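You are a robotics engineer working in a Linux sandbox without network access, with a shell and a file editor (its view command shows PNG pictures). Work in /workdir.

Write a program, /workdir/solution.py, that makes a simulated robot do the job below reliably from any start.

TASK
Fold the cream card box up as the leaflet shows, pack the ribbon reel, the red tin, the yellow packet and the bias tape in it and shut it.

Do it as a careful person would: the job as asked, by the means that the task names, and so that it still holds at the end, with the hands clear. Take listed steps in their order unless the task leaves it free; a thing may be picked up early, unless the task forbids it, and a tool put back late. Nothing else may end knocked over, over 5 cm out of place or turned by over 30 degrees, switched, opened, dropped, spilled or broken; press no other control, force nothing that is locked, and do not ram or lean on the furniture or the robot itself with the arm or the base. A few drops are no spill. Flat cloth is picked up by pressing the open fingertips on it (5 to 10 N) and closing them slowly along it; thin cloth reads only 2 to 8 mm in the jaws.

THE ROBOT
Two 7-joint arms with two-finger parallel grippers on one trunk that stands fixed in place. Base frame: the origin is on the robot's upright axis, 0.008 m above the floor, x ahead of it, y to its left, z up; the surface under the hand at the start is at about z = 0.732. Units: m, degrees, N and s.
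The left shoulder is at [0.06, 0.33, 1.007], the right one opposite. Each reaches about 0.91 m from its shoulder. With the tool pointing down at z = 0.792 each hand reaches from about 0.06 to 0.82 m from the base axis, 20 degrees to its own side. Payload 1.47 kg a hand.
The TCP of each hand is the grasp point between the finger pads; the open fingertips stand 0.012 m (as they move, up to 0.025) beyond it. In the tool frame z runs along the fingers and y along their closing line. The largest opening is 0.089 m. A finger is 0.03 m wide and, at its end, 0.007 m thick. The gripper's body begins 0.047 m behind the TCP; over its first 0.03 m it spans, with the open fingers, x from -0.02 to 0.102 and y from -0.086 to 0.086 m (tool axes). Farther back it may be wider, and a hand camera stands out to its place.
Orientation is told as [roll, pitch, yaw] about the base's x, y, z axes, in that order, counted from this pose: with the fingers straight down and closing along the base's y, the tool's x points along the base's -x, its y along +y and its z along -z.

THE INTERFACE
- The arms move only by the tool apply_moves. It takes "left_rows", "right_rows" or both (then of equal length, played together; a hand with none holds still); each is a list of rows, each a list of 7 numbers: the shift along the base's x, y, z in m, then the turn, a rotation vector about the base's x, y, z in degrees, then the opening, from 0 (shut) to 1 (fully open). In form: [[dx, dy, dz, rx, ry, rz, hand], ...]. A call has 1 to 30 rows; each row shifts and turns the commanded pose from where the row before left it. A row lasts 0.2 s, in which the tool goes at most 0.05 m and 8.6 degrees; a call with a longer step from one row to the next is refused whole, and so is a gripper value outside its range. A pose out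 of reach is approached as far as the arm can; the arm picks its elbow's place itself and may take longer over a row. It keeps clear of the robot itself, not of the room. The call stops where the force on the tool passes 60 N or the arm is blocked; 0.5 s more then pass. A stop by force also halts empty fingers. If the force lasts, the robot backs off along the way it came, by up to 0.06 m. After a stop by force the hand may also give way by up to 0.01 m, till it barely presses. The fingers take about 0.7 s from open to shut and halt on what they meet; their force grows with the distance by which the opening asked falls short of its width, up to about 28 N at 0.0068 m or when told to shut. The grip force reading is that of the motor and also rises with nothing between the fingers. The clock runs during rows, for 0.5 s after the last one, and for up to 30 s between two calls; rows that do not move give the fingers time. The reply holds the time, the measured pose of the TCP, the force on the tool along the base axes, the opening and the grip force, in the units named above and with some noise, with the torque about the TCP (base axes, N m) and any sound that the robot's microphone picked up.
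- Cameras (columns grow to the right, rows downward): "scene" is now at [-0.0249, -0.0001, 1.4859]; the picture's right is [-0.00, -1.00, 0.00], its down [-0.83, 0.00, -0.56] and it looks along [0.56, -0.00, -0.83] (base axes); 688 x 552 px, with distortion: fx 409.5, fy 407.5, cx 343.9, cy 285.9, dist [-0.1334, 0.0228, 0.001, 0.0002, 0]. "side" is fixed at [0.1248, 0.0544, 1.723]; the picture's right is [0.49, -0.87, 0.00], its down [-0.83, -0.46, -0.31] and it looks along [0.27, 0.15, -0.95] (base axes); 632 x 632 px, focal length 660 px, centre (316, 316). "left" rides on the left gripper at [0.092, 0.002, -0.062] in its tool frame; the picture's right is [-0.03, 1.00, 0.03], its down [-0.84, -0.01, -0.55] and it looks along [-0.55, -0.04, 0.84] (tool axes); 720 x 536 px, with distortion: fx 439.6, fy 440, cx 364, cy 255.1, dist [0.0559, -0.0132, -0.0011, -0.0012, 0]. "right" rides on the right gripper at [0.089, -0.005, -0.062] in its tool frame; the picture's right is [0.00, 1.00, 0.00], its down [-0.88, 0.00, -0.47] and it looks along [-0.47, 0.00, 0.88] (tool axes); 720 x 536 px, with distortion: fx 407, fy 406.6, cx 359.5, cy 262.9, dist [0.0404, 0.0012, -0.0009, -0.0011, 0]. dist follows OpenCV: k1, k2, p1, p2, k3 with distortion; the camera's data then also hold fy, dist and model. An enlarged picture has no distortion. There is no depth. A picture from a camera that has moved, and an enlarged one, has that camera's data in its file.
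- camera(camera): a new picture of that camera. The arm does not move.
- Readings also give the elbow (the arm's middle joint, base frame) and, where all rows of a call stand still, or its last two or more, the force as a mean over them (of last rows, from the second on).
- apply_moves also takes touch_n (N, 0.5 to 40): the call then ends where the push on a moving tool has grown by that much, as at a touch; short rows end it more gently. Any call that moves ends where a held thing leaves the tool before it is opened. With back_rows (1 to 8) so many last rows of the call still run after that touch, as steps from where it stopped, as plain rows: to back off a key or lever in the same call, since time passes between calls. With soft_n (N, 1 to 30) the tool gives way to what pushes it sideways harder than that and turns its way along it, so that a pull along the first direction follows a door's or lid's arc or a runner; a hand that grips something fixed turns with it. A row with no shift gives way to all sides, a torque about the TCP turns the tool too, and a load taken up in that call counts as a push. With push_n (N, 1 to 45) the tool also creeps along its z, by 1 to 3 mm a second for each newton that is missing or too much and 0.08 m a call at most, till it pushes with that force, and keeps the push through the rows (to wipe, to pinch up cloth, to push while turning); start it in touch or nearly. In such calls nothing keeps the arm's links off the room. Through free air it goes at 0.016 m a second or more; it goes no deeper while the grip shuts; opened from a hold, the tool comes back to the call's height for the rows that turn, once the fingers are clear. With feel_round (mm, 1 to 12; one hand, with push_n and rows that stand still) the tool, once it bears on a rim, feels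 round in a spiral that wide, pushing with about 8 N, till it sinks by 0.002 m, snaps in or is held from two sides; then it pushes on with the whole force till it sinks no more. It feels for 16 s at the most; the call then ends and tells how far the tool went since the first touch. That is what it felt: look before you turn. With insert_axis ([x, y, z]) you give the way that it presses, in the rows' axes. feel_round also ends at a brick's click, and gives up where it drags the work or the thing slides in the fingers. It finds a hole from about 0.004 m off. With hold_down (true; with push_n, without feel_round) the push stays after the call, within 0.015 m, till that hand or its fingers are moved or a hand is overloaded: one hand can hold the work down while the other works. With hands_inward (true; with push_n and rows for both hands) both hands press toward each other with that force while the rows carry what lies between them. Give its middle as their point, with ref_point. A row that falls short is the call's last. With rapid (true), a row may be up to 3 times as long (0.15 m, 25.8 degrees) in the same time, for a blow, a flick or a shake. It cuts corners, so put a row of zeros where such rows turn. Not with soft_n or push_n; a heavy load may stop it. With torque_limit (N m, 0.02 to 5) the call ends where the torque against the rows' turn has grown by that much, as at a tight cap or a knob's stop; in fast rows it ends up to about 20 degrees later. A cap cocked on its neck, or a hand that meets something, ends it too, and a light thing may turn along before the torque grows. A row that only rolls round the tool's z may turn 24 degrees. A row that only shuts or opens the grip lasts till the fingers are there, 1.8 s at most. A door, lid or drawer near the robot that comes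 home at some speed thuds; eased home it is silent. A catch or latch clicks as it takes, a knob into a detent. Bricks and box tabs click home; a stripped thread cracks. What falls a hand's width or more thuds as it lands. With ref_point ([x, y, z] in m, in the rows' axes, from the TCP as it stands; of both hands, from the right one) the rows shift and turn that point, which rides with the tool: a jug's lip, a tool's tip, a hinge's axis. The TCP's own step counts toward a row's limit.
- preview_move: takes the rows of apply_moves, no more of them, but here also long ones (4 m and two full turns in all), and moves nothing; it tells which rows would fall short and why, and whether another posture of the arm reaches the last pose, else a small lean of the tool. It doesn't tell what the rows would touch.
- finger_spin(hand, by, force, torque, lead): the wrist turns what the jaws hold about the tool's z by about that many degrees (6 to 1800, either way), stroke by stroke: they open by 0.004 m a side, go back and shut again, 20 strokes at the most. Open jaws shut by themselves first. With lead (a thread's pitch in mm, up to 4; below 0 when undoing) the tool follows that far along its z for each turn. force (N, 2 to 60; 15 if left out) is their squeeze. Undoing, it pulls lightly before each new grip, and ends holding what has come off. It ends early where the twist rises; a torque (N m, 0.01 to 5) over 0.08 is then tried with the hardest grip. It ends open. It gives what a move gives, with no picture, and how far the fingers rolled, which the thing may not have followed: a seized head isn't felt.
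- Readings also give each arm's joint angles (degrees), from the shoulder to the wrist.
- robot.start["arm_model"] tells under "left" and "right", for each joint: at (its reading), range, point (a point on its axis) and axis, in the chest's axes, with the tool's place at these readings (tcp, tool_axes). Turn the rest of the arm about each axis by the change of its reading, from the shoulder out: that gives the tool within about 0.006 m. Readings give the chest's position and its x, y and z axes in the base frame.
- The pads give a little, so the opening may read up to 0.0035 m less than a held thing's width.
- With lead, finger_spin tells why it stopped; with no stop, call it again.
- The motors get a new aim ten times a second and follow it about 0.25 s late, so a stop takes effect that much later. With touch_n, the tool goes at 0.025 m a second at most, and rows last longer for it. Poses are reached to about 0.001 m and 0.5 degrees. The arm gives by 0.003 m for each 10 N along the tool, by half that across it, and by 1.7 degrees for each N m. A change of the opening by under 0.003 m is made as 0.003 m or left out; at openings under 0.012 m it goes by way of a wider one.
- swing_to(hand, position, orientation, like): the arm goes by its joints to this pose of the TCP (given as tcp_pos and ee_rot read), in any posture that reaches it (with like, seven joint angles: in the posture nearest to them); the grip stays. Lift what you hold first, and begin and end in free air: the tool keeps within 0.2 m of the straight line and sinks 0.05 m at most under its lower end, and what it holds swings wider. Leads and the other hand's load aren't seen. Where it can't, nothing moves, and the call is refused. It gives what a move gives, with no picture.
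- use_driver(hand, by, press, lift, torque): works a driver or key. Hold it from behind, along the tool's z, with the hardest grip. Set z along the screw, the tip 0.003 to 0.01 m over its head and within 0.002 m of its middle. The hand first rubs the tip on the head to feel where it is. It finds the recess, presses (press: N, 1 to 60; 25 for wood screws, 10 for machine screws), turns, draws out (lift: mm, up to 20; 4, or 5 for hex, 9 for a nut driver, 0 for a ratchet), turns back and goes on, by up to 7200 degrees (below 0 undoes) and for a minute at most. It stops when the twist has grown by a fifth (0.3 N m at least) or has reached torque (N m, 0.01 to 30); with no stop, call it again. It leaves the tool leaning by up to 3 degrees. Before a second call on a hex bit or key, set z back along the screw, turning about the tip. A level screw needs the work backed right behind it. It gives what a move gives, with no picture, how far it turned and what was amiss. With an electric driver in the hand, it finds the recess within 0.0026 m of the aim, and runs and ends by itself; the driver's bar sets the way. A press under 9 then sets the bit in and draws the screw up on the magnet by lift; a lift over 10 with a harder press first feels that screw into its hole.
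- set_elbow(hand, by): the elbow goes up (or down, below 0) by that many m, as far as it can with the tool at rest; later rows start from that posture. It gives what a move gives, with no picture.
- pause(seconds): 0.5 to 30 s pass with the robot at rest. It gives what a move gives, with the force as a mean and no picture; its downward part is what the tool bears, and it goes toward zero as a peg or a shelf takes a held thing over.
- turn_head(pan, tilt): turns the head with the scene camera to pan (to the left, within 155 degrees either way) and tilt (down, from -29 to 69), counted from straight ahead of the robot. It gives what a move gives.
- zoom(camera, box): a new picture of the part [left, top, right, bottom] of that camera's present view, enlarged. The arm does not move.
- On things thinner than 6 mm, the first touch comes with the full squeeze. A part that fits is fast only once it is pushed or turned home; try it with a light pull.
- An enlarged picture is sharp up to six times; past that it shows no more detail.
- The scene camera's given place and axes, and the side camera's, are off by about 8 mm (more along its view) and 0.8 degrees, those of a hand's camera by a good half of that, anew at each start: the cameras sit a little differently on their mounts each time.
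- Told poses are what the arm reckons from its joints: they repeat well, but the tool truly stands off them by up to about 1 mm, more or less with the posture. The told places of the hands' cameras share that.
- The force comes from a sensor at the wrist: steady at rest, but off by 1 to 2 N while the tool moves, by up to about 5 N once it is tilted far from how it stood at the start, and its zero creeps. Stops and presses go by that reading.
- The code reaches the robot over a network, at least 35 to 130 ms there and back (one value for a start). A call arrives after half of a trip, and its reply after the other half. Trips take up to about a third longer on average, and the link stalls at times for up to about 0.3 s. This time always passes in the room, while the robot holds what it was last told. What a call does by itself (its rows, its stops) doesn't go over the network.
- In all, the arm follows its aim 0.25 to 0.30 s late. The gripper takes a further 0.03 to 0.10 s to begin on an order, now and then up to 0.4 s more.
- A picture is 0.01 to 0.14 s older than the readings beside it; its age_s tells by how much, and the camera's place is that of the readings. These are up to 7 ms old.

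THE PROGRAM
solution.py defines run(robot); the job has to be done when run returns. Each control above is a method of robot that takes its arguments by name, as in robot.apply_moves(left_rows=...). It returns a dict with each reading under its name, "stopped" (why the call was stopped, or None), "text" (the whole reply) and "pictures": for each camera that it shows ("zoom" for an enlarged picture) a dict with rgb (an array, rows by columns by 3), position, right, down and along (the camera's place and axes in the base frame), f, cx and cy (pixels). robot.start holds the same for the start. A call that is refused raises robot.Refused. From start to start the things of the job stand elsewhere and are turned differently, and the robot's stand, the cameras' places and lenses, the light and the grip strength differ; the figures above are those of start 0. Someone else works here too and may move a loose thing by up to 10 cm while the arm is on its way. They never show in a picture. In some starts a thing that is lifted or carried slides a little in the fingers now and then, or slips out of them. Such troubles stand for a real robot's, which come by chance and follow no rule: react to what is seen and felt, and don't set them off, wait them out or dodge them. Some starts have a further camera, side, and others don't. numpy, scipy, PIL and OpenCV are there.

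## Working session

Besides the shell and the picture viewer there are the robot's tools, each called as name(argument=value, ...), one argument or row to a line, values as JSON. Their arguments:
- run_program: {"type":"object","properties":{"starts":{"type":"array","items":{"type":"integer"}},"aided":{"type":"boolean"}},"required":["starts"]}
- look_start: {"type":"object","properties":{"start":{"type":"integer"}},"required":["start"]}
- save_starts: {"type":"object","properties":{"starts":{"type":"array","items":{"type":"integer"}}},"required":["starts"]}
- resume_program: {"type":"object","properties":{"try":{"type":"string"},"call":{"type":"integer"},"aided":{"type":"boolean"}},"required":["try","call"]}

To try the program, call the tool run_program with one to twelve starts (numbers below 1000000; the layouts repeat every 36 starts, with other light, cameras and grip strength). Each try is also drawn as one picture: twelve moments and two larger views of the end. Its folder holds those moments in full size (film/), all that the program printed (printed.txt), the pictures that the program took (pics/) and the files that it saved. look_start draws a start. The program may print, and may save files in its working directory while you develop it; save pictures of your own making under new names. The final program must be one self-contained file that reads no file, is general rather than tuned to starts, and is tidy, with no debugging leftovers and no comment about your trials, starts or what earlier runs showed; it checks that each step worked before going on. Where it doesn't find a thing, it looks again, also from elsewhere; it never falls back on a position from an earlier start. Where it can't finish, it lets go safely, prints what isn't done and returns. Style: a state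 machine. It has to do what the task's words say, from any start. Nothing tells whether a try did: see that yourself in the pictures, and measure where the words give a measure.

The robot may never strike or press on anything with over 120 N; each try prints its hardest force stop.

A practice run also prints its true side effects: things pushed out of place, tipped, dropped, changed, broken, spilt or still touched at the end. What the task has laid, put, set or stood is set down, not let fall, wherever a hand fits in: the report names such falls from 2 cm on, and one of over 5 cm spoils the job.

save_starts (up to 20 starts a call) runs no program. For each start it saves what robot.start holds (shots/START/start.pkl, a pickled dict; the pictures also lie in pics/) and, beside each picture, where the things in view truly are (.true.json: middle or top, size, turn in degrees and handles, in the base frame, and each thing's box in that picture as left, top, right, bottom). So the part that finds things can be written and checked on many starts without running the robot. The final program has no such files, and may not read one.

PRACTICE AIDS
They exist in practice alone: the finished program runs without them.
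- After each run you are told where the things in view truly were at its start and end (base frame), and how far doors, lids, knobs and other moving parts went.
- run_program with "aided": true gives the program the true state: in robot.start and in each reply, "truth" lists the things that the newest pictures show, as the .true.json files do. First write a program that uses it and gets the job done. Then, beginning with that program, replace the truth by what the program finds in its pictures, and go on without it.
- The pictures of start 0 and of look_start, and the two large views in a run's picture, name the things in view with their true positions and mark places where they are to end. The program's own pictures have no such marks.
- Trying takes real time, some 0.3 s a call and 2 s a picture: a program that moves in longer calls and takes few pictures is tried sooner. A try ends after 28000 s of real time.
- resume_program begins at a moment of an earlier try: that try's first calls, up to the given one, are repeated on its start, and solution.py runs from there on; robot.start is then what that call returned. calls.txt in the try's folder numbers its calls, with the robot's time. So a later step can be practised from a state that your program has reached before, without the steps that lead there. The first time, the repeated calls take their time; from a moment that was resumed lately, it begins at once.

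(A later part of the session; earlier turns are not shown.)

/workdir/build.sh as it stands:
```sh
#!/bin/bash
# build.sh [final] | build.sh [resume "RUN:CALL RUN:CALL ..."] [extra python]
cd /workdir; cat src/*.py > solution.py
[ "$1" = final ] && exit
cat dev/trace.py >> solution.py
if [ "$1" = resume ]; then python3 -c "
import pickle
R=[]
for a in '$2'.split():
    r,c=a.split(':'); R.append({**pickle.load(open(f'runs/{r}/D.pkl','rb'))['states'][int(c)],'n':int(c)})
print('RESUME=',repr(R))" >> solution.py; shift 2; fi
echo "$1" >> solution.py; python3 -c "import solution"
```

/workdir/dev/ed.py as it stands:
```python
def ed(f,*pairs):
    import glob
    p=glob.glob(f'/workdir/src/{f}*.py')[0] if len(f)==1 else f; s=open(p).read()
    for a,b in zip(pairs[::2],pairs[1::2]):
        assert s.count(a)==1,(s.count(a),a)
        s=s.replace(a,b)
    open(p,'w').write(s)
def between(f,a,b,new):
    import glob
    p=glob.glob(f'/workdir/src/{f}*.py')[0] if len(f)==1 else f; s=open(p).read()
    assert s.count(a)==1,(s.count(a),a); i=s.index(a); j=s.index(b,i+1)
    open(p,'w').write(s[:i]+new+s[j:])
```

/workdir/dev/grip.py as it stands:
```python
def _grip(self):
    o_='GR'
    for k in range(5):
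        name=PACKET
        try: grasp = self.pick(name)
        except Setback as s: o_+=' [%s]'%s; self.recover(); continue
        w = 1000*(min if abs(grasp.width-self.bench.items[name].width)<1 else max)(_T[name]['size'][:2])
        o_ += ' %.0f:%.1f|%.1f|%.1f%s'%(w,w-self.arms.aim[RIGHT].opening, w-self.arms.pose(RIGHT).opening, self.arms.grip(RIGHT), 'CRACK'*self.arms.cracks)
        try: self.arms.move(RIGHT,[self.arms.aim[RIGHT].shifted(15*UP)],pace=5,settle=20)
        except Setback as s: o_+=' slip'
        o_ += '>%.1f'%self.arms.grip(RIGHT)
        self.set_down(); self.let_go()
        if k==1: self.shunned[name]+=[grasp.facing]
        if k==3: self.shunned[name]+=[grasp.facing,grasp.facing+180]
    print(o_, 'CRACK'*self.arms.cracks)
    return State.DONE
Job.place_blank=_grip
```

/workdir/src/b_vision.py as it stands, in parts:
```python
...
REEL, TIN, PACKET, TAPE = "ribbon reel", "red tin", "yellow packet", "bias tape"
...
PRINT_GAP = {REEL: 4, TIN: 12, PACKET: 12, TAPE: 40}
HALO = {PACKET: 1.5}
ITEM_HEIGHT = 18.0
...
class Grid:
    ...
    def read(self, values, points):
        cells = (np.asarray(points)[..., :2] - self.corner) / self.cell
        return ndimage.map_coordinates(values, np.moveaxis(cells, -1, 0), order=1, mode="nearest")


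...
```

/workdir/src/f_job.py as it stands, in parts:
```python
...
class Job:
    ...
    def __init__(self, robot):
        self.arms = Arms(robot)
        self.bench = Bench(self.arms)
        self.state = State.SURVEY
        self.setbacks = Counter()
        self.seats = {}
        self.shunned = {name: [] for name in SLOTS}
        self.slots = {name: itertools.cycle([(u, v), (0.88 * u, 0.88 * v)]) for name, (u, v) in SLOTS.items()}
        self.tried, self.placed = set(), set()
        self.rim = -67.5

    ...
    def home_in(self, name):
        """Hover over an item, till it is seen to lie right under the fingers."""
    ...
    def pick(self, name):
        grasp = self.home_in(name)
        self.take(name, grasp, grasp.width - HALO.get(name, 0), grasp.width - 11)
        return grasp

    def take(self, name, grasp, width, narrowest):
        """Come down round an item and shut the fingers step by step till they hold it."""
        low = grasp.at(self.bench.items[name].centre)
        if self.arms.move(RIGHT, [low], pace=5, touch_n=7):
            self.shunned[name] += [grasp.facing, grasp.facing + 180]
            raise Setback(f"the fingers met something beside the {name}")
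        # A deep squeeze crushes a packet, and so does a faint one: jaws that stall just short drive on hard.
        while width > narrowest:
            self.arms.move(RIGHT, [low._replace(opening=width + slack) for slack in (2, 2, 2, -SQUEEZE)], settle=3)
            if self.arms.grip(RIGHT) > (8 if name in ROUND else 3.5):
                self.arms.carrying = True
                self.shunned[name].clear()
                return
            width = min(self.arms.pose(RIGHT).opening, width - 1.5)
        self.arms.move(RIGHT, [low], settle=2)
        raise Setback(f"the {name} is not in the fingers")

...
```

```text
truly, parts that move: cream card box front wall turns from 90 (shut) to 0 (open) degrees: -0 at the start, -0 to -0 on the way, -0 at the end; cream card box left side turns from 90 (shut) to 0 (open) degrees: -0 at the start, -0 to -0 on the way, 0 at the end; cream card box left front ear turns from 90 (shut) to 0 (open) degrees: -0 at the start, -0 to -0 on the way, -0 at the end; cream card box wall top turns from 90 (shut) to 0 (open) degrees: -0 at the start, -0 to -0 on the way, 0 at the end; cream card box inner wall turns from 90 (shut) to 0 (open) degrees: -0 at the start, -0 to -0 on the way, 0 at the end; cream card box back wall turns from 90 (shut) to 0 (open) degrees: -0 at the start, -0 to -0 on the way, 0 at the end; cream card box right side turns from 90 (shut) to 0 (open) degrees: -0 at the start, -0 to -0 on the way, 0 at the end; cream card box left back ear turns from 90 (shut) to 0 (open) degrees: 0 at the start, 0 to 0 on the way, 0 at the end

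start 1134: the program ran to its end; ended at 189 s after 95 calls; force stops 0; side effects: none; picture: runs/177_start1134/film.png
truly, at the start (base frame, m): cream card box middle [0.6, 0.151, 0.742], turned -55.0 degrees; ribbon reel middle [0.377, -0.12, 0.751], turned 32.0 degrees; cream card box inside top [0.602, 0.152, 0.744], turned -55.0 degrees; red tin middle [0.389, -0.033, 0.75], turned 97.0 degrees; yellow packet middle [0.511, -0.064, 0.749], turned 126.0 degrees; bias tape middle [0.501, -0.171, 0.75], turned -145.0 degrees; cream card box left front ear middle [0.447, 0.181, 0.742], turned to -0.0 degrees (shut 90.0, open 0.0); cream card box wall top middle [0.488, 0.071, 0.742], turned to -0.0 degrees (shut 90.0, open 0.0); cream card box front wall middle [0.512, 0.088, 0.742], turned to -0.0 degrees (shut 90.0, open 0.0); cream card box inner wall middle [0.464, 0.054, 0.742], turned to -0.0 degrees (shut 90.0, open 0.0); cream card box left side middle [0.535, 0.243, 0.742], turned to -0.0 degrees (shut 90.0, open 0.0); cream card box right front ear middle [0.578, -0.003, 0.742], turned to -0.0 degrees (shut 90.0, open 0.0); cream card box left back ear middle [0.622, 0.305, 0.742], turned to 0.0 degrees (shut 90.0, open 0.0); cream card box back wall middle [0.688, 0.214, 0.742], turned to -0.0 degrees (shut 90.0, open 0.0); cream card box right side middle [0.666, 0.059, 0.742], turned to -0.0 degrees (shut 90.0, open 0.0); cream card box right back ear middle [0.753, 0.121, 0.742], turned to 0.0 degrees (shut 90.0, open 0.0)
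truly, at the end (base frame, m): cream card box middle [0.6, 0.151, 0.742], turned -55.0 degrees; ribbon reel middle [0.377, -0.12, 0.751], turned 32.0 degrees; cream card box inside top [0.602, 0.152, 0.744], turned -55.0 degrees; red tin middle [0.389, -0.033, 0.75], turned 97.0 degrees; yellow packet middle [0.59, -0.106, 0.749], turned 126.0 degrees; bias tape middle [0.501, -0.171, 0.75], turned -145.0 degrees; cream card box left front ear middle [0.447, 0.181, 0.742], turned to -0.0 degrees (shut 90.0, open 0.0); cream card box left side middle [0.535, 0.243, 0.742], turned to 0.0 degrees (shut 90.0, open 0.0)
truly, parts that move: cream card box left front ear turns from 90 (shut) to 0 (open) degrees: -0 at the start, -0 to -0 on the way, -0 at the end; cream card box wall top turns from 90 (shut) to 0 (open) degrees: -0 at the start, -0 to -0 on the way, 0 at the end; cream card box front wall turns from 90 (shut) to 0 (open) degrees: -0 at the start, -0 to -0 on the way, -0 at the end; cream card box inner wall turns from 90 (shut) to 0 (open) degrees: -0 at the start, -0 to -0 on the way, 0 at the end; cream card box left side turns from 90 (shut) to 0 (open) degrees: -0 at the start, -0 to -0 on the way, 0 at the end; cream card box right front ear turns from 90 (shut) to 0 (open) degrees: -0 at the start, -0 to -0 on the way, -0 at the end; cream card box left back ear turns from 90 (shut) to 0 (open) degrees: 0 at the start, 0 to 0 on the way, 0 at the end; cream card box back wall turns from 90 (shut) to 0 (open) degrees: -0 at the start, -0 to -0 on the way, -0 at the end

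start 1137: the program ran to its end; ended at 174 s after 88 calls; force stops 0; side effects: none; picture: runs/177_start1137/film.png
truly, at the start (base frame, m): cream card box middle [0.576, 0.167, 0.738], turned 8.0 degrees; ribbon reel middle [0.377, -0.109, 0.746], turned -82.0 degrees; cream card box inside top [0.576, 0.168, 0.74], turned 8.0 degrees; red tin middle [0.591, -0.174, 0.745], turned -18.0 degrees; yellow packet middle [0.375, 0.031, 0.744], turned -92.0 degrees; bias tape middle [0.446, -0.031, 0.746], turned 94.0 degrees; cream card box left side middle [0.464, 0.152, 0.738], turned to -0.0 degrees (shut 90.0, open 0.0); cream card box left back ear middle [0.45, 0.258, 0.738], turned to 0.0 degrees (shut 90.0, open 0.0); cream card box left front ear middle [0.478, 0.045, 0.738], turned to -0.0 degrees (shut 90.0, open 0.0); cream card box back wall middle [0.562, 0.274, 0.738], turned to -0.0 degrees (shut 90.0, open 0.0); cream card box front wall middle [0.591, 0.059, 0.738], turned to -0.0 degrees (shut 90.0, open 0.0); cream card box wall top middle [0.595, 0.03, 0.738], turned to -0.0 degrees (shut 90.0, open 0.0); cream card box left lid wing middle [0.446, 0.366, 0.738], turned to 0.0 degrees (shut 90.0, open 0.0); cream card box inner wall middle [0.598, 0.0, 0.738], turned to -0.0 degrees (shut 90.0, open 0.0); cream card box right side middle [0.688, 0.182, 0.738], turned to -0.0 degrees (shut 90.0, open 0.0); cream card box lid middle [0.548, 0.376, 0.738], turned to -0.0 degrees (shut 90.0, open 0.0)
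truly, at the end (base frame, m): cream card box middle [0.576, 0.167, 0.738], turned 8.0 degrees; ribbon reel middle [0.377, -0.109, 0.746], turned -82.0 degrees; cream card box inside top [0.576, 0.168, 0.74], turned 8.0 degrees; red tin middle [0.591, -0.174, 0.745], turned -18.0 degrees; yellow packet middle [0.374, 0.029, 0.744], turned -92.0 degrees; bias tape middle [0.446, -0.031, 0.746], turned 94.0 degrees; cream card box lid middle [0.548, 0.376, 0.738], turned to -0.0 degrees (shut 90.0, open 0.0); cream card box lid flap middle [0.535, 0.473, 0.738], turned to 0.0 degrees (shut 90.0, open 0.0); cream card box left lid wing middle [0.446, 0.366, 0.738], turned to -0.0 degrees (shut 90.0, open 0.0); cream card box left front ear middle [0.478, 0.045, 0.738], turned to -0.0 degrees (shut 90.0, open 0.0); cream card box right lid wing middle [0.649, 0.393, 0.738], turned to -0.0 degrees (shut 90.0, open 0.0); cream card box back wall middle [0.562, 0.274, 0.738], turned to 0.0 degrees (shut 90.0, open 0.0); cream card box left back ear middle [0.45, 0.258, 0.738], turned to 0.0 degrees (shut 90.0, open 0.0); cream card box left side middle [0.464, 0.152, 0.738], turned to 0.0 degrees (shut 90.0, open 0.0); cream card box right back ear middle [0.674, 0.288, 0.738], turned to 0.0 degrees (shut 90.0, open 0.0); cream card box wall top middle [0.595, 0.03, 0.738], turned to 0.0 degrees (shut 90.0, open 0.0)
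truly, parts that move: cream card box left side turns from 90 (shut) to 0 (open) degrees: -0 at the start, -0 to -0 on the way, 0 at the end; cream card box left back ear turns from 90 (shut) to 0 (open) degrees: 0 at the start, 0 to 0 on the way, 0 at the end; cream card box left front ear turns from 90 (shut) to 0 (open) degrees: -0 at the start, -0 to -0 on the way, -0 at the end; cream card box back wall turns from 90 (shut) to 0 (open) degrees: -0 at the start, -0 to -0 on the way, 0 at the end; cream card box front wall turns from 90 (shut) to 0 (open) degrees: -0 at the start, -0 to -0 on the way, -0 at the end; cream card box wall top turns from 90 (shut) to 0 (open) degrees: -0 at the start, -0 to -0 on the way, 0 at the end; cream card box left lid wing turns from 90 (shut) to 0 (open) degrees: 0 at the start, 0 to 0 on the way, -0 at the end; cream card box inner wall turns from 90 (shut) to 0 (open) degrees: -0 at the start, -0 to -0 on the way, 0 at the end

start 1139: the program ran to its end; ended at 178 s after 89 calls; force stops 0; side effects: none; picture: runs/177_start1139/film.png
truly, at the start (base frame, m): cream card box middle [0.485, 0.16, 0.75], turned -13.0 degrees; ribbon reel middle [0.304, -0.022, 0.758], turned 5.0 degrees; cream card box inside top [0.485, 0.162, 0.752], turned -13.0 degrees; red tin middle [0.402, -0.086, 0.758], turned -107.0 degrees; yellow packet middle [0.536, -0.078, 0.757], turned 168.0 degrees; bias tape middle [0.442, -0.169, 0.758], turned 171.0 degrees; cream card box left side middle [0.375, 0.186, 0.75], turned to -0.0 degrees (shut 90.0, open 0.0); cream card box left back ear middle [0.4, 0.291, 0.75], turned to 0.0 degrees (shut 90.0, open 0.0); cream card box back wall middle [0.51, 0.265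, 0.75], turned to -0.0 degrees (shut 90.0, open 0.0); cream card box left front ear middle [0.35, 0.081, 0.75], turned to -0.0 degrees (shut 90.0, open 0.0); cream card box front wall middle [0.46, 0.055, 0.75], turned to -0.0 degrees (shut 90.0, open 0.0); cream card box wall top middle [0.453, 0.026, 0.75], turned to -0.0 degrees (shut 90.0, open 0.0); cream card box right side middle [0.595, 0.134, 0.75], turned to -0.0 degrees (shut 90.0, open 0.0); cream card box inner wall middle [0.446, -0.003, 0.75], turned to -0.0 degrees (shut 90.0, open 0.0); cream card box right back ear middle [0.62, 0.239, 0.75], turned to 0.0 degrees (shut 90.0, open 0.0); cream card box left lid wing middle [0.435, 0.392, 0.75], turned to 0.0 degrees (shut 90.0, open 0.0)
truly, at the end (base frame, m): cream card box middle [0.485, 0.16, 0.75], turned -13.0 degrees; ribbon reel middle [0.304, -0.022, 0.758], turned 5.0 degrees; cream card box inside top [0.486, 0.162, 0.752], turned -13.0 degrees; red tin middle [0.402, -0.086, 0.758], turned -107.0 degrees; yellow packet middle [0.536, -0.078, 0.757], turned 169.0 degrees; bias tape middle [0.442, -0.169, 0.758], turned 171.0 degrees; cream card box lid flap middle [0.557, 0.461, 0.75], turned to 0.0 degrees (shut 90.0, open 0.0); cream card box lid middle [0.534, 0.365, 0.75], turned to -0.0 degrees (shut 90.0, open 0.0); cream card box left lid wing middle [0.435, 0.392, 0.75], turned to 0.0 degrees (shut 90.0, open 0.0); cream card box right lid wing middle [0.635, 0.345, 0.75], turned to 0.0 degrees (shut 90.0, open 0.0); cream card box inner wall middle [0.447, -0.003, 0.75], turned to -0.0 degrees (shut 90.0, open 0.0); cream card box right front ear middle [0.571, 0.029, 0.75], turned to -0.0 degrees (shut 90.0, open 0.0); cream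 card box wall top middle [0.454, 0.025, 0.75], turned to -0.0 degrees (shut 90.0, open 0.0); cream card box back wall middle [0.51, 0.265, 0.75], turned to -0.0 degrees (shut 90.0, open 0.0); cream card box front wall middle [0.461, 0.054, 0.75], turned to 0.0 degrees (shut 90.0, open 0.0); cream card box left back ear middle [0.4, 0.291, 0.75], turned to 0.0 degrees (shut 90.0, open 0.0)
truly, parts that move: cream card box left side turns from 90 (shut) to 0 (open) degrees: -0 at the start, -0 to -0 on the way, 0 at the end; cream card box left back ear turns from 90 (shut) to 0 (open) degrees: 0 at the start, 0 to 0 on the way, 0 at the end; cream card box back wall turns from 90 (shut) to 0 (open) degrees: -0 at the start, -0 to -0 on the way, -0 at the end; cream card box left front ear turns from 90 (shut) to 0 (open) degrees: -0 at the start, -0 to -0 on the way, -0 at the end; cream card box front wall turns from 90 (shut) to 0 (open) degrees: -0 at the start, -0 to -0 on the way, 0 at the end; cream card box wall top turns from 90 (shut) to 0 (open) degrees: -0 at the start, -0 to -0 on the way, -0 at the end; cream card box right side turns from 90 (shut) to 0 (open) degrees: -0 at the start, -0 to -0 on the way, 0 at the end; cream card box inner wall turns from 90 (shut) to 0 (open) degrees: -0 at the start, -0 to -0 on the way, -0 at the end

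start 1141: the program ran to its end; ended at 173 s after 89 calls; force stops 0; side effects: none; picture: runs/177_start1141/film.png
truly, at the start (base frame, m): cream card box middle [0.482, 0.165, 0.732], turned 35.0 degrees; ribbon reel middle [0.433, -0.058, 0.74], turned -30.0 degrees; cream card box inside top [0.481, 0.167, 0.733], turned 35.0 degrees; red tin middle [0.654, -0.01, 0.74], turned 158.0 degrees; yellow packet middle [0.646, -0.14, 0.739], turned -105.0 degrees; bias tape middle [0.549, -0.07, 0.74], turned -50.0 degrees; cream card box back wall middle [0.419, 0.253, 0.732], turned to -0.0 degrees (shut 90.0, open 0.0); cream card box left back ear middle [0.328, 0.187, 0.732], turned to 0.0 degrees (shut 90.0, open 0.0); cream card box left side middle [0.39, 0.1, 0.732], turned to -0.0 degrees (shut 90.0, open 0.0); cream card box lid middle [0.36, 0.337, 0.732], turned to -0.0 degrees (shut 90.0, open 0.0); cream card box right back ear middle [0.512, 0.318, 0.732], turned to 0.0 degrees (shut 90.0, open 0.0); cream card box right side middle [0.574, 0.231, 0.732], turned to -0.0 degrees (shut 90.0, open 0.0); cream card box left lid wing middle [0.274, 0.281, 0.732], turned to 0.0 degrees (shut 90.0, open 0.0); cream card box front wall middle [0.545, 0.077, 0.732], turned to -0.0 degrees (shut 90.0, open 0.0); cream card box left front ear middle [0.452, 0.012, 0.732], turned to -0.0 degrees (shut 90.0, open 0.0); cream card box inner wall middle [0.579, 0.028, 0.732], turned to -0.0 degrees (shut 90.0, open 0.0)
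truly, at the end (base frame, m): cream card box middle [0.482, 0.165, 0.732], turned 35.0 degrees; ribbon reel middle [0.433, -0.058, 0.74], turned -30.0 degrees; cream card box inside top [0.481, 0.167, 0.734], turned 35.0 degrees; red tin middle [0.654, -0.01, 0.74], turned 158.0 degrees; yellow packet middle [0.65, -0.139, 0.739], turned -104.0 degrees; bias tape middle [0.549, -0.07, 0.74], turned -50.0 degrees; cream card box lid middle [0.36, 0.338, 0.732], turned to 0.0 degrees (shut 90.0, open 0.0); cream card box left lid wing middle [0.275, 0.281, 0.732], turned to 0.0 degrees (shut 90.0, open 0.0); cream card box lid flap middle [0.303, 0.418, 0.732], turned to 0.0 degrees (shut 90.0, open 0.0); cream card box back wall middle [0.42, 0.254, 0.732], turned to -0.0 degrees (shut 90.0, open 0.0); cream card box right lid wing middle [0.442, 0.4, 0.732], turned to 0.0 degrees (shut 90.0, open 0.0); cream card box left back ear middle [0.328, 0.188, 0.732], turned to 0.0 degrees (shut 90.0, open 0.0); cream card box right back ear middle [0.512, 0.318, 0.732], turned to 0.0 degrees (shut 90.0, open 0.0); cream card box inner wall middle [0.579, 0.029, 0.732], turned to -0.0 degrees (shut 90.0, open 0.0); cream card box wall top middle [0.562, 0.053, 0.732], turned to -0.0 degrees (shut 90.0, open 0.0); cream card box left side middle [0.39, 0.1, 0.732], turned to 0.0 degrees (shut 90.0, open 0.0)
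truly, parts that move: cream card box back wall turns from 90 (shut) to 0 (open) degrees: -0 at the start, -0 to -0 on the way, -0 at the end; cream card box left back ear turns from 90 (shut) to 0 (open) degrees: 0 at the start, 0 to 0 on the way, 0 at the end; cream card box left side turns from 90 (shut) to 0 (open) degrees: -0 at the start, -0 to -0 on the way, 0 at the end; cream card box lid turns from 90 (shut) to 0 (open) degrees: -0 at the start, -0 to -0 on the way, 0 at the end; cream card box right back ear turns from 90 (shut) to 0 (open) degrees: 0 at the start, 0 to 0 on the way, 0 at the end; cream card box right side turns from 90 (shut) to 0 (open) degrees: -0 at the start, -0 to -0 on the way, 0 at the end; cream card box left lid wing turns from 90 (shut) to 0 (open) degrees: 0 at the start, 0 to 0 on the way, 0 at the end; cream card box front wall turns from 90 (shut) to 0 (open) degrees: -0 at the start, -0 to -0 on the way, 0 at the end

start 1142: the program ran to its end; ended at 173 s after 89 calls; force stops 0; side effects: none; picture: runs/177_start1142/film.png
truly, at the start (base frame, m): cream card box middle [0.54, 0.165, 0.741], turned -4.0 degrees; ribbon reel middle [0.541, -0.118, 0.75], turned 85.0 degrees; cream card box inside top [0.54, 0.166, 0.742], turned -4.0 degrees; red tin middle [0.773, -0.149, 0.749], turned 110.0 degrees; yellow packet middle [0.65, -0.126, 0.749], turned -8.0 degrees; bias tape middle [0.649, -0.03, 0.749], turned -177.0 degrees; cream card box left side middle [0.427, 0.173, 0.741], turned to -0.0 degrees (shut 90.0, open 0.0); cream card box left back ear middle [0.435, 0.28, 0.741], turned to 0.0 degrees (shut 90.0, open 0.0); cream card box back wall middle [0.548, 0.273, 0.741],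 turned to -0.0 degrees (shut 90.0, open 0.0); cream card box left front ear middle [0.419, 0.065, 0.741], turned to -0.0 degrees (shut 90.0, open 0.0); cream card box left lid wing middle [0.453, 0.386, 0.741], turned to 0.0 degrees (shut 90.0, open 0.0); cream card box front wall middle [0.532, 0.057, 0.741], turned to -0.0 degrees (shut 90.0, open 0.0); cream card box lid middle [0.555, 0.375, 0.741], turned to 0.0 degrees (shut 90.0, open 0.0); cream card box wall top middle [0.53, 0.027, 0.741], turned to -0.0 degrees (shut 90.0, open 0.0); cream card box right side middle [0.653, 0.157, 0.741], turned to -0.0 degrees (shut 90.0, open 0.0); cream card box right back ear middle [0.66, 0.264, 0.741], turned to 0.0 degrees (shut 90.0, open 0.0)
truly, at the end (base frame, m): cream card box middle [0.54, 0.165, 0.741], turned -4.0 degrees; ribbon reel middle [0.541, -0.118, 0.75], turned 85.0 degrees; cream card box inside top [0.54, 0.166, 0.742], turned -4.0 degrees; red tin middle [0.773, -0.149, 0.749], turned 110.0 degrees; yellow packet middle [0.65, -0.123, 0.749], turned -7.0 degrees; bias tape middle [0.649, -0.03, 0.749], turned -177.0 degrees; cream card box lid middle [0.555, 0.375, 0.741], turned to -0.0 degrees (shut 90.0, open 0.0); cream card box left lid wing middle [0.453, 0.386, 0.741], turned to 0.0 degrees (shut 90.0, open 0.0); cream card box lid flap middle [0.562, 0.474, 0.741], turned to 0.0 degrees (shut 90.0, open 0.0); cream card box back wall middle [0.548, 0.273, 0.741], turned to 0.0 degrees (shut 90.0, open 0.0); cream card box right lid wing middle [0.657, 0.371, 0.741], turned to 0.0 degrees (shut 90.0, open 0.0); cream card box left back ear middle [0.435, 0.28, 0.741], turned to 0.0 degrees (shut 90.0, open 0.0); cream card box right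 back ear middle [0.66, 0.264, 0.741], turned to 0.0 degrees (shut 90.0, open 0.0); cream card box inner wall middle [0.528, -0.002, 0.741], turned to 0.0 degrees (shut 90.0, open 0.0); cream card box right front ear middle [0.645, 0.049, 0.741], turned to -0.0 degrees (shut 90.0, open 0.0); cream card box wall top middle [0.53, 0.027, 0.741], turned to 0.0 degrees (shut 90.0, open 0.0)
truly, parts that move: cream card box left side turns from 90 (shut) to 0 (open) degrees: -0 at the start, -0 to -0 on the way, 0 at the end; cream card box left back ear turns from 90 (shut) to 0 (open) degrees: 0 at the start, 0 to 0 on the way, 0 at the end; cream card box back wall turns from 90 (shut) to 0 (open) degrees: -0 at the start, -0 to -0 on the way, 0 at the end; cream card box left front ear turns from 90 (shut) to 0 (open) degrees: -0 at the start, -0 to -0 on the way, -0 at the end; cream card box left lid wing turns from 90 (shut) to 0 (open) degrees: 0 at the start, 0 to 0 on the way, 0 at the end; cream card box front wall turns from 90 (shut) to 0 (open) degrees: -0 at the start, -0 to -0 on the way, -0 at the end; cream card box lid turns from 90 (shut) to 0 (open) degrees: 0 at the start, 0 to 0 on the way, -0 at the end; cream card box wall top turns from 90 (shut) to 0 (open) degrees: -0 at the start, -0 to -0 on the way, 0 at the end

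start 1144: the program ran to its end; ended at 173 s after 88 calls; force stops 0; side effects: none; picture: runs/177_start1144/film.png
truly, at the start (base frame, m): cream card box middle [0.602, 0.215, 0.739], turned -11.0 degrees; ribbon reel middle [0.366, -0.017, 0.748], turned -81.0 degrees; cream card box inside top [0.602, 0.216, 0.74], turned -11.0 degrees; red tin middle [0.468, -0.032, 0.746], turned -63.0 degrees; yellow packet middle [0.649, -0.203, 0.746], turned -12.0 degrees; bias tape middle [0.519, -0.153, 0.747], turned -174.0 degrees; cream card box left side middle [0.491, 0.236, 0.739], turned to -0.0 degrees (shut 90.0, open 0.0); cream card box left back ear middle [0.511, 0.342, 0.739], turned to 0.0 degrees (shut 90.0, open 0.0); cream card box left front ear middle [0.47, 0.131, 0.739], turned to -0.0 degrees (shut 90.0, open 0.0); cream card box back wall middle [0.622, 0.321, 0.739], turned to -0.0 degrees (shut 90.0, open 0.0); cream card box left lid wing middle [0.542, 0.445, 0.739], turned to 0.0 degrees (shut 90.0, open 0.0); cream card box front wall middle [0.581, 0.108, 0.739], turned to -0.0 degrees (shut 90.0, open 0.0); cream card box wall top middle [0.575, 0.079, 0.739], turned to -0.0 degrees (shut 90.0, open 0.0); cream card box lid middle [0.642, 0.422, 0.739], turned to 0.0 degrees (shut 90.0, open 0.0); cream card box inner wall middle [0.57, 0.05, 0.739], turned to -0.0 degrees (shut 90.0, open 0.0); cream card box right side middle [0.713, 0.193, 0.739], turned to -0.0 degrees (shut 90.0, open 0.0)
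truly, at the end (base frame, m): cream card box middle [0.602, 0.214, 0.739], turned -11.0 degrees; ribbon reel middle [0.366, -0.017, 0.748], turned -81.0 degrees; cream card box inside top [0.603, 0.216, 0.741], turned -11.0 degrees; red tin middle [0.468, -0.032, 0.746], turned -63.0 degrees; yellow packet middle [0.651, -0.201, 0.746], turned -10.0 degrees; bias tape middle [0.519, -0.153, 0.747], turned -174.0 degrees; cream card box lid middle [0.643, 0.422, 0.739], turned to 0.0 degrees (shut 90.0, open 0.0); cream card box lid flap middle [0.661, 0.518, 0.739], turned to 0.0 degrees (shut 90.0, open 0.0); cream card box left lid wing middle [0.543, 0.445, 0.739], turned to 0.0 degrees (shut 90.0, open 0.0); cream card box back wall middle [0.623, 0.321, 0.739], turned to -0.0 degrees (shut 90.0, open 0.0); cream card box right lid wing middle [0.744, 0.406, 0.739], turned to 0.0 degrees (shut 90.0, open 0.0); cream card box left back ear middle [0.512, 0.342, 0.739], turned to 0.0 degrees (shut 90.0, open 0.0); cream card box right back ear middle [0.734, 0.299, 0.739], turned to 0.0 degrees (shut 90.0, open 0.0); cream card box left side middle [0.491, 0.236, 0.739], turned to 0.0 degrees (shut 90.0, open 0.0); cream card box right side middle [0.714, 0.193, 0.739], turned to 0.0 degrees (shut 90.0, open 0.0); cream card box inner wall middle [0.571, 0.05, 0.739], turned to -0.0 degrees (shut 90.0, open 0.0)
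truly, parts that move: cream card box left side turns from 90 (shut) to 0 (open) degrees: -0 at the start, -0 to -0 on the way, 0 at the end; cream card box left back ear turns from 90 (shut) to 0 (open) degrees: 0 at the start, 0 to 0 on the way, 0 at the end; cream card box left front ear turns from 90 (shut) to 0 (open) degrees: -0 at the start, -0 to -0 on the way, 0 at the end; cream card box back wall turns from 90 (shut) to 0 (open) degrees: -0 at the start, -0 to -0 on the way, -0 at the end; cream card box left lid wing turns from 90 (shut) to 0 (open) degrees: 0 at the start, 0 to 0 on the way, 0 at the end; cream card box front wall turns from 90 (shut) to 0 (open) degrees: -0 at the start, -0 to -0 on the way, 0 at the end; cream card box wall top turns from 90 (shut) to 0 (open) degrees: -0 at the start, -0 to -0 on the way, -0 at the end; cream card box lid turns from 90 (shut) to 0 (open) degrees: 0 at the start, 0 to 0 on the way, 0 at the end
```

```bash
cd /workdir && grep -H "^GR\|Traceback" runs/177*/log.txt | sed 's/runs.177_start//; s/.log.txt:GR//'
```

```text
10 35:4.5|1.4|11.2>11.7 35:4.7|1.7|10.8>10.7 35:5.3|2.1|12.2>12.1 35:5.4|2.5|11.4>11.0 54:4.9|1.5|11.1>12.2 
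1132 37:4.4|0.6|10.6>10.2 37:3.9|0.3|9.1>9.0 58:5.3|1.1|10.6>10.4 37:4.4|0.6|10.8>10.7 58:5.3|1.1|11.0>11.0 
1133 36:4.3|0.4|8.0>8.0 36:4.3|0.4|8.2>7.7 36:5.2|0.4|10.8>11.0 36:4.7|0.4|9.8>9.9 56:5.5|0.4|9.5>10.5 
1134 37:4.6|0.2|12.4>13.2 37:4.7|0.2|15.7>16.0 37:4.5|0.2|14.4>13.9 37:4.7|0.2|15.5>15.9 [the yellow packet is not in the fingers] 
1135 39:4.4|1.8|10.4>9.8 39:4.8|1.8|10.5>10.4 39:5.1|1.8|10.9>10.8 39:5.0|1.8|10.9>10.2 60:3.9|1.1|10.3>9.5 
1137 39:5.4|2.3|7.2>8.2 39:6.0|2.6|7.8>8.0 39:7.0|3.8|8.6>8.5 39:7.6|4.2|8.6>9.0 60:6.2|3.6|8.2>8.1 
1139 35:4.6|1.0|11.6>11.2 35:4.6|1.0|11.1>11.4 35:4.2|0.6|9.1>9.2 35:4.6|1.0|10.8>11.5 55:5.8|1.8|11.1>11.0 
1141 37:4.5|0.6|10.6>10.7 37:4.3|0.6|8.7>8.5 37:4.5|0.6|10.6>10.5 37:4.6|0.6|10.7>10.5 57:3.9|0.2|8.6>9.0 
1142 37:3.9|0.3|10.5>10.6 37:3.9|0.3|11.1>10.3 37:3.7|-0.1|10.4>10.8 37:3.8|0.3|10.8>11.1 58:4.8|0.3|13.8>13.9 
1144 35:4.4|0.9|10.5>10.9 35:4.2|0.9|8.4>8.6 35:4.3|0.9|10.4>10.5 35:4.4|0.9|10.7>10.3 54:4.9|1.2|9.5>10.0 
1146 35:3.7|1.7|5.0>5.5 35:5.0|2.5|5.4>5.1 35:5.7|3.5|6.4>6.4 35:6.4|3.8|6.6CRACK>6.4 55:4.3|1.8|4.6CRACK>5.1 CRACK
1151 [the yellow packet is not in the fingers] 37:4.0|1.4|6.8>6.8 58:5.0|3.2|7.1>7.1 37:4.7|2.2|7.0>7.2 58:6.6|4.1|7.6>6.5 
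```

```bash
cd /workdir && python3 - <<'E'
exec(open('/workdir/dev/ed.py').read())
ed('f','''        grasp = self.home_in(name)
        self.take(name, grasp, grasp.width - HALO.get(name, 0), grasp.width - 11)
''','''        """Take an item; a soft one keeps a slight dent, so no grip goes deeper than the one before."""
        grasp = self.home_in(name)
        sides = name, grasp.width > self.bench.items[name].width
        width = max(self.widths.get(sides, 0), grasp.width - HALO.get(name, 0))
        self.widths[sides] = self.take(name, grasp, width, grasp.width - 11)
''')
ed('f','''step by step till they hold it."""''','''step by step till they hold it; give its width."""''')
ed('f','''                self.shunned[name].clear()
                return
''','''                self.shunned[name].clear()
                return width
''')
ed('f','''        self.seats = {}
''','''        self.seats, self.widths = {}, {}
''')
ed('b','HALO = {PACKET: 1.5}','HALO = {PACKET: 1.2}')
E
./build.sh "$(cat dev/grip.py)"
```

```text
(no output)
```

run_program(
  starts=[1151,1146,1137,1135],
  aided=true,
)

```text
start 1151: the program ran to its end; ended at 171 s after 89 calls; force stops 0; side effects: none; picture: runs/178_start1151/film.png
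truly, at the start (base frame, m): cream card box middle [0.605, 0.188, 0.75], turned -12.0 degrees; ribbon reel middle [0.367, -0.092, 0.758], turned -85.0 degrees; cream card box inside top [0.605, 0.19, 0.751], turned -12.0 degrees; red tin middle [0.554, -0.087, 0.757], turned 169.0 degrees; yellow packet middle [0.549, -0.228, 0.757], turned 15.0 degrees; bias tape middle [0.388, 0.013, 0.757], turned -119.0 degrees; cream card box left side middle [0.494, 0.211, 0.75], turned to -0.0 degrees (shut 90.0, open 0.0); cream card box left back ear middle [0.515, 0.316, 0.75], turned to 0.0 degrees (shut 90.0, open 0.0); cream card box left front ear middle [0.473, 0.106, 0.75], turned to -0.0 degrees (shut 90.0, open 0.0); cream card box inner wall middle [0.571, 0.024, 0.75], turned to -0.0 degrees (shut 90.0, open 0.0); cream card box wall top middle [0.577, 0.053, 0.75], turned to -0.0 degrees (shut 90.0, open 0.0); cream card box back wall middle [0.626, 0.294, 0.75], turned to -0.0 degrees (shut 90.0, open 0.0); cream card box left lid wing middle [0.547, 0.419, 0.75], turned to 0.0 degrees (shut 90.0, open 0.0); cream card box front wall middle [0.583, 0.082, 0.75], turned to -0.0 degrees (shut 90.0, open 0.0); cream card box right front ear middle [0.694, 0.06, 0.75], turned to -0.0 degrees (shut 90.0, open 0.0); cream card box lid middle [0.647, 0.395, 0.75], turned to -0.0 degrees (shut 90.0, open 0.0)
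truly, at the end (base frame, m): cream card box middle [0.605, 0.188, 0.75], turned -12.0 degrees; ribbon reel middle [0.367, -0.092, 0.758], turned -85.0 degrees; cream card box inside top [0.606, 0.19, 0.752], turned -12.0 degrees; red tin middle [0.554, -0.087, 0.757], turned 169.0 degrees; yellow packet middle [0.551, -0.226, 0.757], turned 16.0 degrees; bias tape middle [0.388, 0.013, 0.757], turned -119.0 degrees; cream card box lid middle [0.647, 0.395, 0.75], turned to 0.0 degrees (shut 90.0, open 0.0); cream card box lid flap middle [0.667, 0.491, 0.75], turned to 0.0 degrees (shut 90.0, open 0.0); cream card box right lid wing middle [0.748, 0.378, 0.75], turned to 0.0 degrees (shut 90.0, open 0.0); cream card box left lid wing middle [0.548, 0.419, 0.75], turned to 0.0 degrees (shut 90.0, open 0.0); cream card box back wall middle [0.627, 0.294, 0.75], turned to -0.0 degrees (shut 90.0, open 0.0); cream card box right back ear middle [0.737, 0.271, 0.75], turned to 0.0 degrees (shut 90.0, open 0.0); cream card box left back ear middle [0.516, 0.316, 0.75], turned to 0.0 degrees (shut 90.0, open 0.0); cream card box inner wall middle [0.572, 0.024, 0.75], turned to -0.0 degrees (shut 90.0, open 0.0); cream card box right side middle [0.716, 0.165, 0.75], turned to 0.0 degrees (shut 90.0, open 0.0); cream card box left side middle [0.494, 0.211, 0.75], turned to 0.0 degrees (shut 90.0, open 0.0)
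truly, parts that move: cream card box left side turns from 90 (shut) to 0 (open) degrees: -0 at the start, -0 to -0 on the way, 0 at the end; cream card box left back ear turns from 90 (shut) to 0 (open) degrees: 0 at the start, 0 to 0 on the way, 0 at the end; cream card box left front ear turns from 90 (shut) to 0 (open) degrees: -0 at the start, -0 to -0 on the way, -0 at the end; cream card box inner wall turns from 90 (shut) to 0 (open) degrees: -0 at the start, -0 to -0 on the way, -0 at the end; cream card box wall top turns from 90 (shut) to 0 (open) degrees: -0 at the start, -0 to -0 on the way, -0 at the end; cream card box back wall turns from 90 (shut) to 0 (open) degrees: -0 at the start, -0 to -0 on the way, -0 at the end; cream card box left lid wing turns from 90 (shut) to 0 (open) degrees: 0 at the start, 0 to 0 on the way, 0 at the end; cream card box front wall turns from 90 (shut) to 0 (open) degrees: -0 at the start, -0 to -0 on the way, 0 at the end

start 1146: the program ran to its end; ended at 176 s after 90 calls; force stops 0; side effects: none; picture: runs/178_start1146/film.png
truly, at the start (base frame, m): cream card box middle [0.515, 0.163, 0.738], turned 31.0 degrees; ribbon reel middle [0.65, -0.173, 0.746], turned 179.0 degrees; cream card box inside top [0.514, 0.164, 0.739], turned 31.0 degrees; red tin middle [0.511, -0.152, 0.745], turned 54.0 degrees; yellow packet middle [0.583, -0.066, 0.745], turned -35.0 degrees; bias tape middle [0.725, -0.116, 0.745], turned -21.0 degrees; cream card box left back ear middle [0.363, 0.195, 0.738], turned to 0.0 degrees (shut 90.0, open 0.0); cream card box back wall middle [0.459, 0.255, 0.738], turned to -0.0 degrees (shut 90.0, open 0.0); cream card box left side middle [0.419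, 0.103, 0.738], turned to -0.0 degrees (shut 90.0, open 0.0); cream card box left lid wing middle [0.316, 0.292, 0.738], turned to 0.0 degrees (shut 90.0, open 0.0); cream card box lid middle [0.405, 0.343, 0.738], turned to 0.0 degrees (shut 90.0, open 0.0); cream card box left front ear middle [0.475, 0.012, 0.738], turned to -0.0 degrees (shut 90.0, open 0.0); cream card box right back ear middle [0.555, 0.313, 0.738], turned to 0.0 degrees (shut 90.0, open 0.0); cream card box right side middle [0.612, 0.222, 0.738], turned to -0.0 degrees (shut 90.0, open 0.0); cream card box front wall middle [0.572, 0.07, 0.738], turned to -0.0 degrees (shut 90.0, open 0.0); cream card box right lid wing middle [0.49, 0.399, 0.738], turned to 0.0 degrees (shut 90.0, open 0.0)
truly, at the end (base frame, m): cream card box middle [0.516, 0.162, 0.738], turned 31.0 degrees; ribbon reel middle [0.65, -0.173, 0.746], turned 179.0 degrees; cream card box inside top [0.515, 0.164, 0.739], turned 31.0 degrees; red tin middle [0.511, -0.152, 0.745], turned 54.0 degrees; yellow packet middle [0.585, -0.066, 0.745], turned -35.0 degrees; bias tape middle [0.725, -0.116, 0.745], turned -21.0 degrees; cream card box lid middle [0.406, 0.342, 0.738], turned to 0.0 degrees (shut 90.0, open 0.0); cream card box left lid wing middle [0.316, 0.292, 0.738], turned to 0.0 degrees (shut 90.0, open 0.0); cream card box lid flap middle [0.354, 0.426, 0.738], turned to 0.0 degrees (shut 90.0, open 0.0); cream card box inner wall middle [0.603, 0.019, 0.738], turned to -0.0 degrees (shut 90.0, open 0.0); cream card box back wall middle [0.459, 0.255, 0.738], turned to -0.0 degrees (shut 90.0, open 0.0); cream card box right lid wing middle [0.491, 0.399, 0.738], turned to 0.0 degrees (shut 90.0, open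 0.0); cream card box wall top middle [0.588, 0.044, 0.738], turned to -0.0 degrees (shut 90.0, open 0.0); cream card box left back ear middle [0.363, 0.195, 0.738], turned to 0.0 degrees (shut 90.0, open 0.0); cream card box left front ear middle [0.475, 0.011, 0.738], turned to 0.0 degrees (shut 90.0, open 0.0); cream card box front wall middle [0.572, 0.07, 0.738], turned to 0.0 degrees (shut 90.0, open 0.0)
truly, parts that move: cream card box left back ear turns from 90 (shut) to 0 (open) degrees: 0 at the start, 0 to 0 on the way, 0 at the end; cream card box back wall turns from 90 (shut) to 0 (open) degrees: -0 at the start, -0 to -0 on the way, -0 at the end; cream card box left side turns from 90 (shut) to 0 (open) degrees: -0 at the start, -0 to -0 on the way, 0 at the end; cream card box left lid wing turns from 90 (shut) to 0 (open) degrees: 0 at the start, 0 to 0 on the way, 0 at the end; cream card box lid turns from 90 (shut) to 0 (open) degrees: 0 at the start, 0 to 0 on the way, 0 at the end; cream card box left front ear turns from 90 (shut) to 0 (open) degrees: -0 at the start, -0 to -0 on the way, 0 at the end; cream card box right back ear turns from 90 (shut) to 0 (open) degrees: 0 at the start, 0 to 0 on the way, 0 at the end; cream card box right side turns from 90 (shut) to 0 (open) degrees: -0 at the start, -0 to -0 on the way, 0 at the end

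start 1137: the program ran to its end; ended at 174 s after 89 calls; force stops 0; side effects: none; picture: runs/178_start1137/film.png
truly, at the start (base frame, m): cream card box middle [0.576, 0.167, 0.738], turned 8.0 degrees; ribbon reel middle [0.377, -0.109, 0.746], turned -82.0 degrees; cream card box inside top [0.576, 0.168, 0.74], turned 8.0 degrees; red tin middle [0.591, -0.174, 0.745], turned -18.0 degrees; yellow packet middle [0.375, 0.031, 0.744], turned -92.0 degrees; bias tape middle [0.446, -0.031, 0.746], turned 94.0 degrees; cream card box left side middle [0.464, 0.152, 0.738], turned to -0.0 degrees (shut 90.0, open 0.0); cream card box left back ear middle [0.45, 0.258, 0.738], turned to 0.0 degrees (shut 90.0, open 0.0); cream card box left front ear middle [0.478, 0.045, 0.738], turned to -0.0 degrees (shut 90.0, open 0.0); cream card box back wall middle [0.562, 0.274, 0.738], turned to -0.0 degrees (shut 90.0, open 0.0); cream card box front wall middle [0.591, 0.059, 0.738], turned to -0.0 degrees (shut 90.0, open 0.0); cream card box wall top middle [0.595, 0.03, 0.738], turned to -0.0 degrees (shut 90.0, open 0.0); cream card box left lid wing middle [0.446, 0.366, 0.738], turned to 0.0 degrees (shut 90.0, open 0.0); cream card box inner wall middle [0.598, 0.0, 0.738], turned to -0.0 degrees (shut 90.0, open 0.0); cream card box right side middle [0.688, 0.182, 0.738], turned to -0.0 degrees (shut 90.0, open 0.0); cream card box lid middle [0.548, 0.376, 0.738], turned to -0.0 degrees (shut 90.0, open 0.0)
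truly, at the end (base frame, m): cream card box middle [0.576, 0.167, 0.738], turned 8.0 degrees; ribbon reel middle [0.377, -0.109, 0.746], turned -82.0 degrees; cream card box inside top [0.576, 0.168, 0.74], turned 8.0 degrees; red tin middle [0.591, -0.174, 0.745], turned -18.0 degrees; yellow packet middle [0.374, 0.032, 0.744], turned -92.0 degrees; bias tape middle [0.446, -0.031, 0.746], turned 94.0 degrees; cream card box lid middle [0.548, 0.376, 0.738], turned to -0.0 degrees (shut 90.0, open 0.0); cream card box lid flap middle [0.535, 0.473, 0.738], turned to 0.0 degrees (shut 90.0, open 0.0); cream card box left lid wing middle [0.446, 0.366, 0.738], turned to -0.0 degrees (shut 90.0, open 0.0); cream card box left front ear middle [0.478, 0.045, 0.738], turned to -0.0 degrees (shut 90.0, open 0.0); cream card box back wall middle [0.562, 0.274, 0.738], turned to 0.0 degrees (shut 90.0, open 0.0); cream card box right lid wing middle [0.649, 0.393, 0.738], turned to 0.0 degrees (shut 90.0, open 0.0); cream card box left back ear middle [0.45, 0.258, 0.738], turned to 0.0 degrees (shut 90.0, open 0.0); cream card box left side middle [0.464, 0.152, 0.738], turned to 0.0 degrees (shut 90.0, open 0.0); cream card box right back ear middle [0.674, 0.288, 0.738], turned to 0.0 degrees (shut 90.0, open 0.0); cream card box wall top middle [0.595, 0.03, 0.738], turned to 0.0 degrees (shut 90.0, open 0.0)
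truly, parts that move: cream card box left side turns from 90 (shut) to 0 (open) degrees: -0 at the start, -0 to -0 on the way, 0 at the end; cream card box left back ear turns from 90 (shut) to 0 (open) degrees: 0 at the start, 0 to 0 on the way, 0 at the end; cream card box left front ear turns from 90 (shut) to 0 (open) degrees: -0 at the start, -0 to -0 on the way, -0 at the end; cream card box back wall turns from 90 (shut) to 0 (open) degrees: -0 at the start, -0 to -0 on the way, 0 at the end; cream card box front wall turns from 90 (shut) to 0 (open) degrees: -0 at the start, -0 to -0 on the way, -0 at the end; cream card box wall top turns from 90 (shut) to 0 (open) degrees: -0 at the start, -0 to -0 on the way, 0 at the end; cream card box left lid wing turns from 90 (shut) to 0 (open) degrees: 0 at the start, 0 to 0 on the way, -0 at the end; cream card box inner wall turns from 90 (shut) to 0 (open) degrees: -0 at the start, -0 to -0 on the way, 0 at the end

start 1135: the program ran to its end; ended at 172 s after 89 calls; force stops 0; side effects: none; picture: runs/178_start1135/film.png
truly, at the start (base frame, m): cream card box middle [0.439, 0.161, 0.742], turned 6.0 degrees; ribbon reel middle [0.43, -0.151, 0.751], turned 91.0 degrees; cream card box inside top [0.439, 0.163, 0.744], turned 6.0 degrees; red tin middle [0.376, -0.062, 0.75], turned -77.0 degrees; yellow packet middle [0.511, -0.095, 0.75], turned -133.0 degrees; bias tape middle [0.622, -0.059, 0.75], turned -65.0 degrees; cream card box right side middle [0.552, 0.173, 0.742], turned to -0.0 degrees (shut 90.0, open 0.0); cream card box back wall middle [0.428, 0.269, 0.742], turned to -0.0 degrees (shut 90.0, open 0.0); cream card box right back ear middle [0.541,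 0.28, 0.742], turned to 0.0 degrees (shut 90.0, open 0.0); cream card box front wall middle [0.451, 0.053, 0.742], turned to -0.0 degrees (shut 90.0, open 0.0); cream card box left side middle [0.327, 0.15, 0.742], turned to -0.0 degrees (shut 90.0, open 0.0); cream card box right front ear middle [0.563, 0.066, 0.742], turned to -0.0 degrees (shut 90.0, open 0.0); cream card box wall top middle [0.454, 0.024, 0.742], turned to -0.0 degrees (shut 90.0, open 0.0); cream card box left back ear middle [0.316, 0.257, 0.742], turned to 0.0 degrees (shut 90.0, open 0.0); cream card box inner wall middle [0.457, -0.005, 0.742], turned to -0.0 degrees (shut 90.0, open 0.0); cream card box left front ear middle [0.338, 0.043, 0.742], turned to -0.0 degrees (shut 90.0, open 0.0)
truly, at the end (base frame, m): cream card box middle [0.44, 0.161, 0.743], turned 6.0 degrees; ribbon reel middle [0.43, -0.151, 0.751], turned 91.0 degrees; cream card box inside top [0.439, 0.163, 0.744], turned 6.0 degrees; red tin middle [0.376, -0.062, 0.75], turned -77.0 degrees; yellow packet middle [0.513, -0.096, 0.75], turned -133.0 degrees; bias tape middle [0.622, -0.059, 0.75], turned -65.0 degrees; cream card box lid middle [0.418, 0.371, 0.743], turned to -0.0 degrees (shut 90.0, open 0.0); cream card box left lid wing middle [0.316, 0.364, 0.743], turned to 0.0 degrees (shut 90.0, open 0.0); cream card box lid flap middle [0.408, 0.469, 0.742], turned to 0.0 degrees (shut 90.0, open 0.0); cream card box back wall middle [0.428, 0.269, 0.743], turned to 0.0 degrees (shut 90.0, open 0.0); cream card box right lid wing middle [0.519, 0.385, 0.743], turned to 0.0 degrees (shut 90.0, open 0.0); cream card box inner wall middle [0.457, -0.006, 0.743], turned to -0.0 degrees (shut 90.0, open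 0.0); cream card box left back ear middle [0.316, 0.257, 0.743], turned to 0.0 degrees (shut 90.0, open 0.0); cream card box wall top middle [0.454, 0.024, 0.743], turned to -0.0 degrees (shut 90.0, open 0.0); cream card box right back ear middle [0.541, 0.28, 0.743], turned to 0.0 degrees (shut 90.0, open 0.0); cream card box front wall middle [0.451, 0.053, 0.743], turned to 0.0 degrees (shut 90.0, open 0.0)
truly, parts that move: cream card box right side turns from 90 (shut) to 0 (open) degrees: -0 at the start, -0 to -0 on the way, 0 at the end; cream card box back wall turns from 90 (shut) to 0 (open) degrees: -0 at the start, -0 to -0 on the way, 0 at the end; cream card box right back ear turns from 90 (shut) to 0 (open) degrees: 0 at the start, 0 to 0 on the way, 0 at the end; cream card box front wall turns from 90 (shut) to 0 (open) degrees: -0 at the start, -0 to -0 on the way, 0 at the end; cream card box left side turns from 90 (shut) to 0 (open) degrees: -0 at the start, -0 to -0 on the way, 0 at the end; cream card box right front ear turns from 90 (shut) to 0 (open) degrees: -0 at the start, -0 to -0 on the way, 0 at the end; cream card box wall top turns from 90 (shut) to 0 (open) degrees: -0 at the start, -0 to -0 on the way, -0 at the end; cream card box left back ear turns from 90 (shut) to 0 (open) degrees: 0 at the start, 0 to 0 on the way, 0 at the end
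```

```bash
cd /workdir && grep -H "^GR\|Traceback" runs/178*/log.txt | sed 's/runs.178_start//; s/.log.txt:GR//'; ./build.sh final; awk 'length>120' solution.py; python3 -c "import solution"; cp solution.py bak/final_v8.py; cp -r src bak/src178
```

```text
1135 39:4.1|1.0|10.2>9.8 39:4.1|1.4|10.2>9.3 39:4.1|1.4|8.1>8.0 39:4.1|1.4|9.5>9.8 60:3.9|1.1|8.6>7.7 
1137 39:5.1|1.8|6.9>7.3 39:5.1|2.3|7.2>7.2 39:5.1|2.3|7.4>7.2 39:5.1|2.3|7.7>7.8 60:6.5|4.1|8.2>8.2 
1146 35:3.3|1.0|4.4>5.0 35:3.3|1.0|5.1>4.2 35:3.3|1.0|5.1>5.5 35:3.3|1.0|4.2>4.0 55:4.0|1.4|4.8>4.8 
1151 37:3.7|1.4|6.7>6.7 37:3.7|1.4|5.7>6.1 58:5.0|2.3|7.0>6.4 37:3.7|1.4|6.2>6.0 58:5.0|2.3|5.8>6.5 
```

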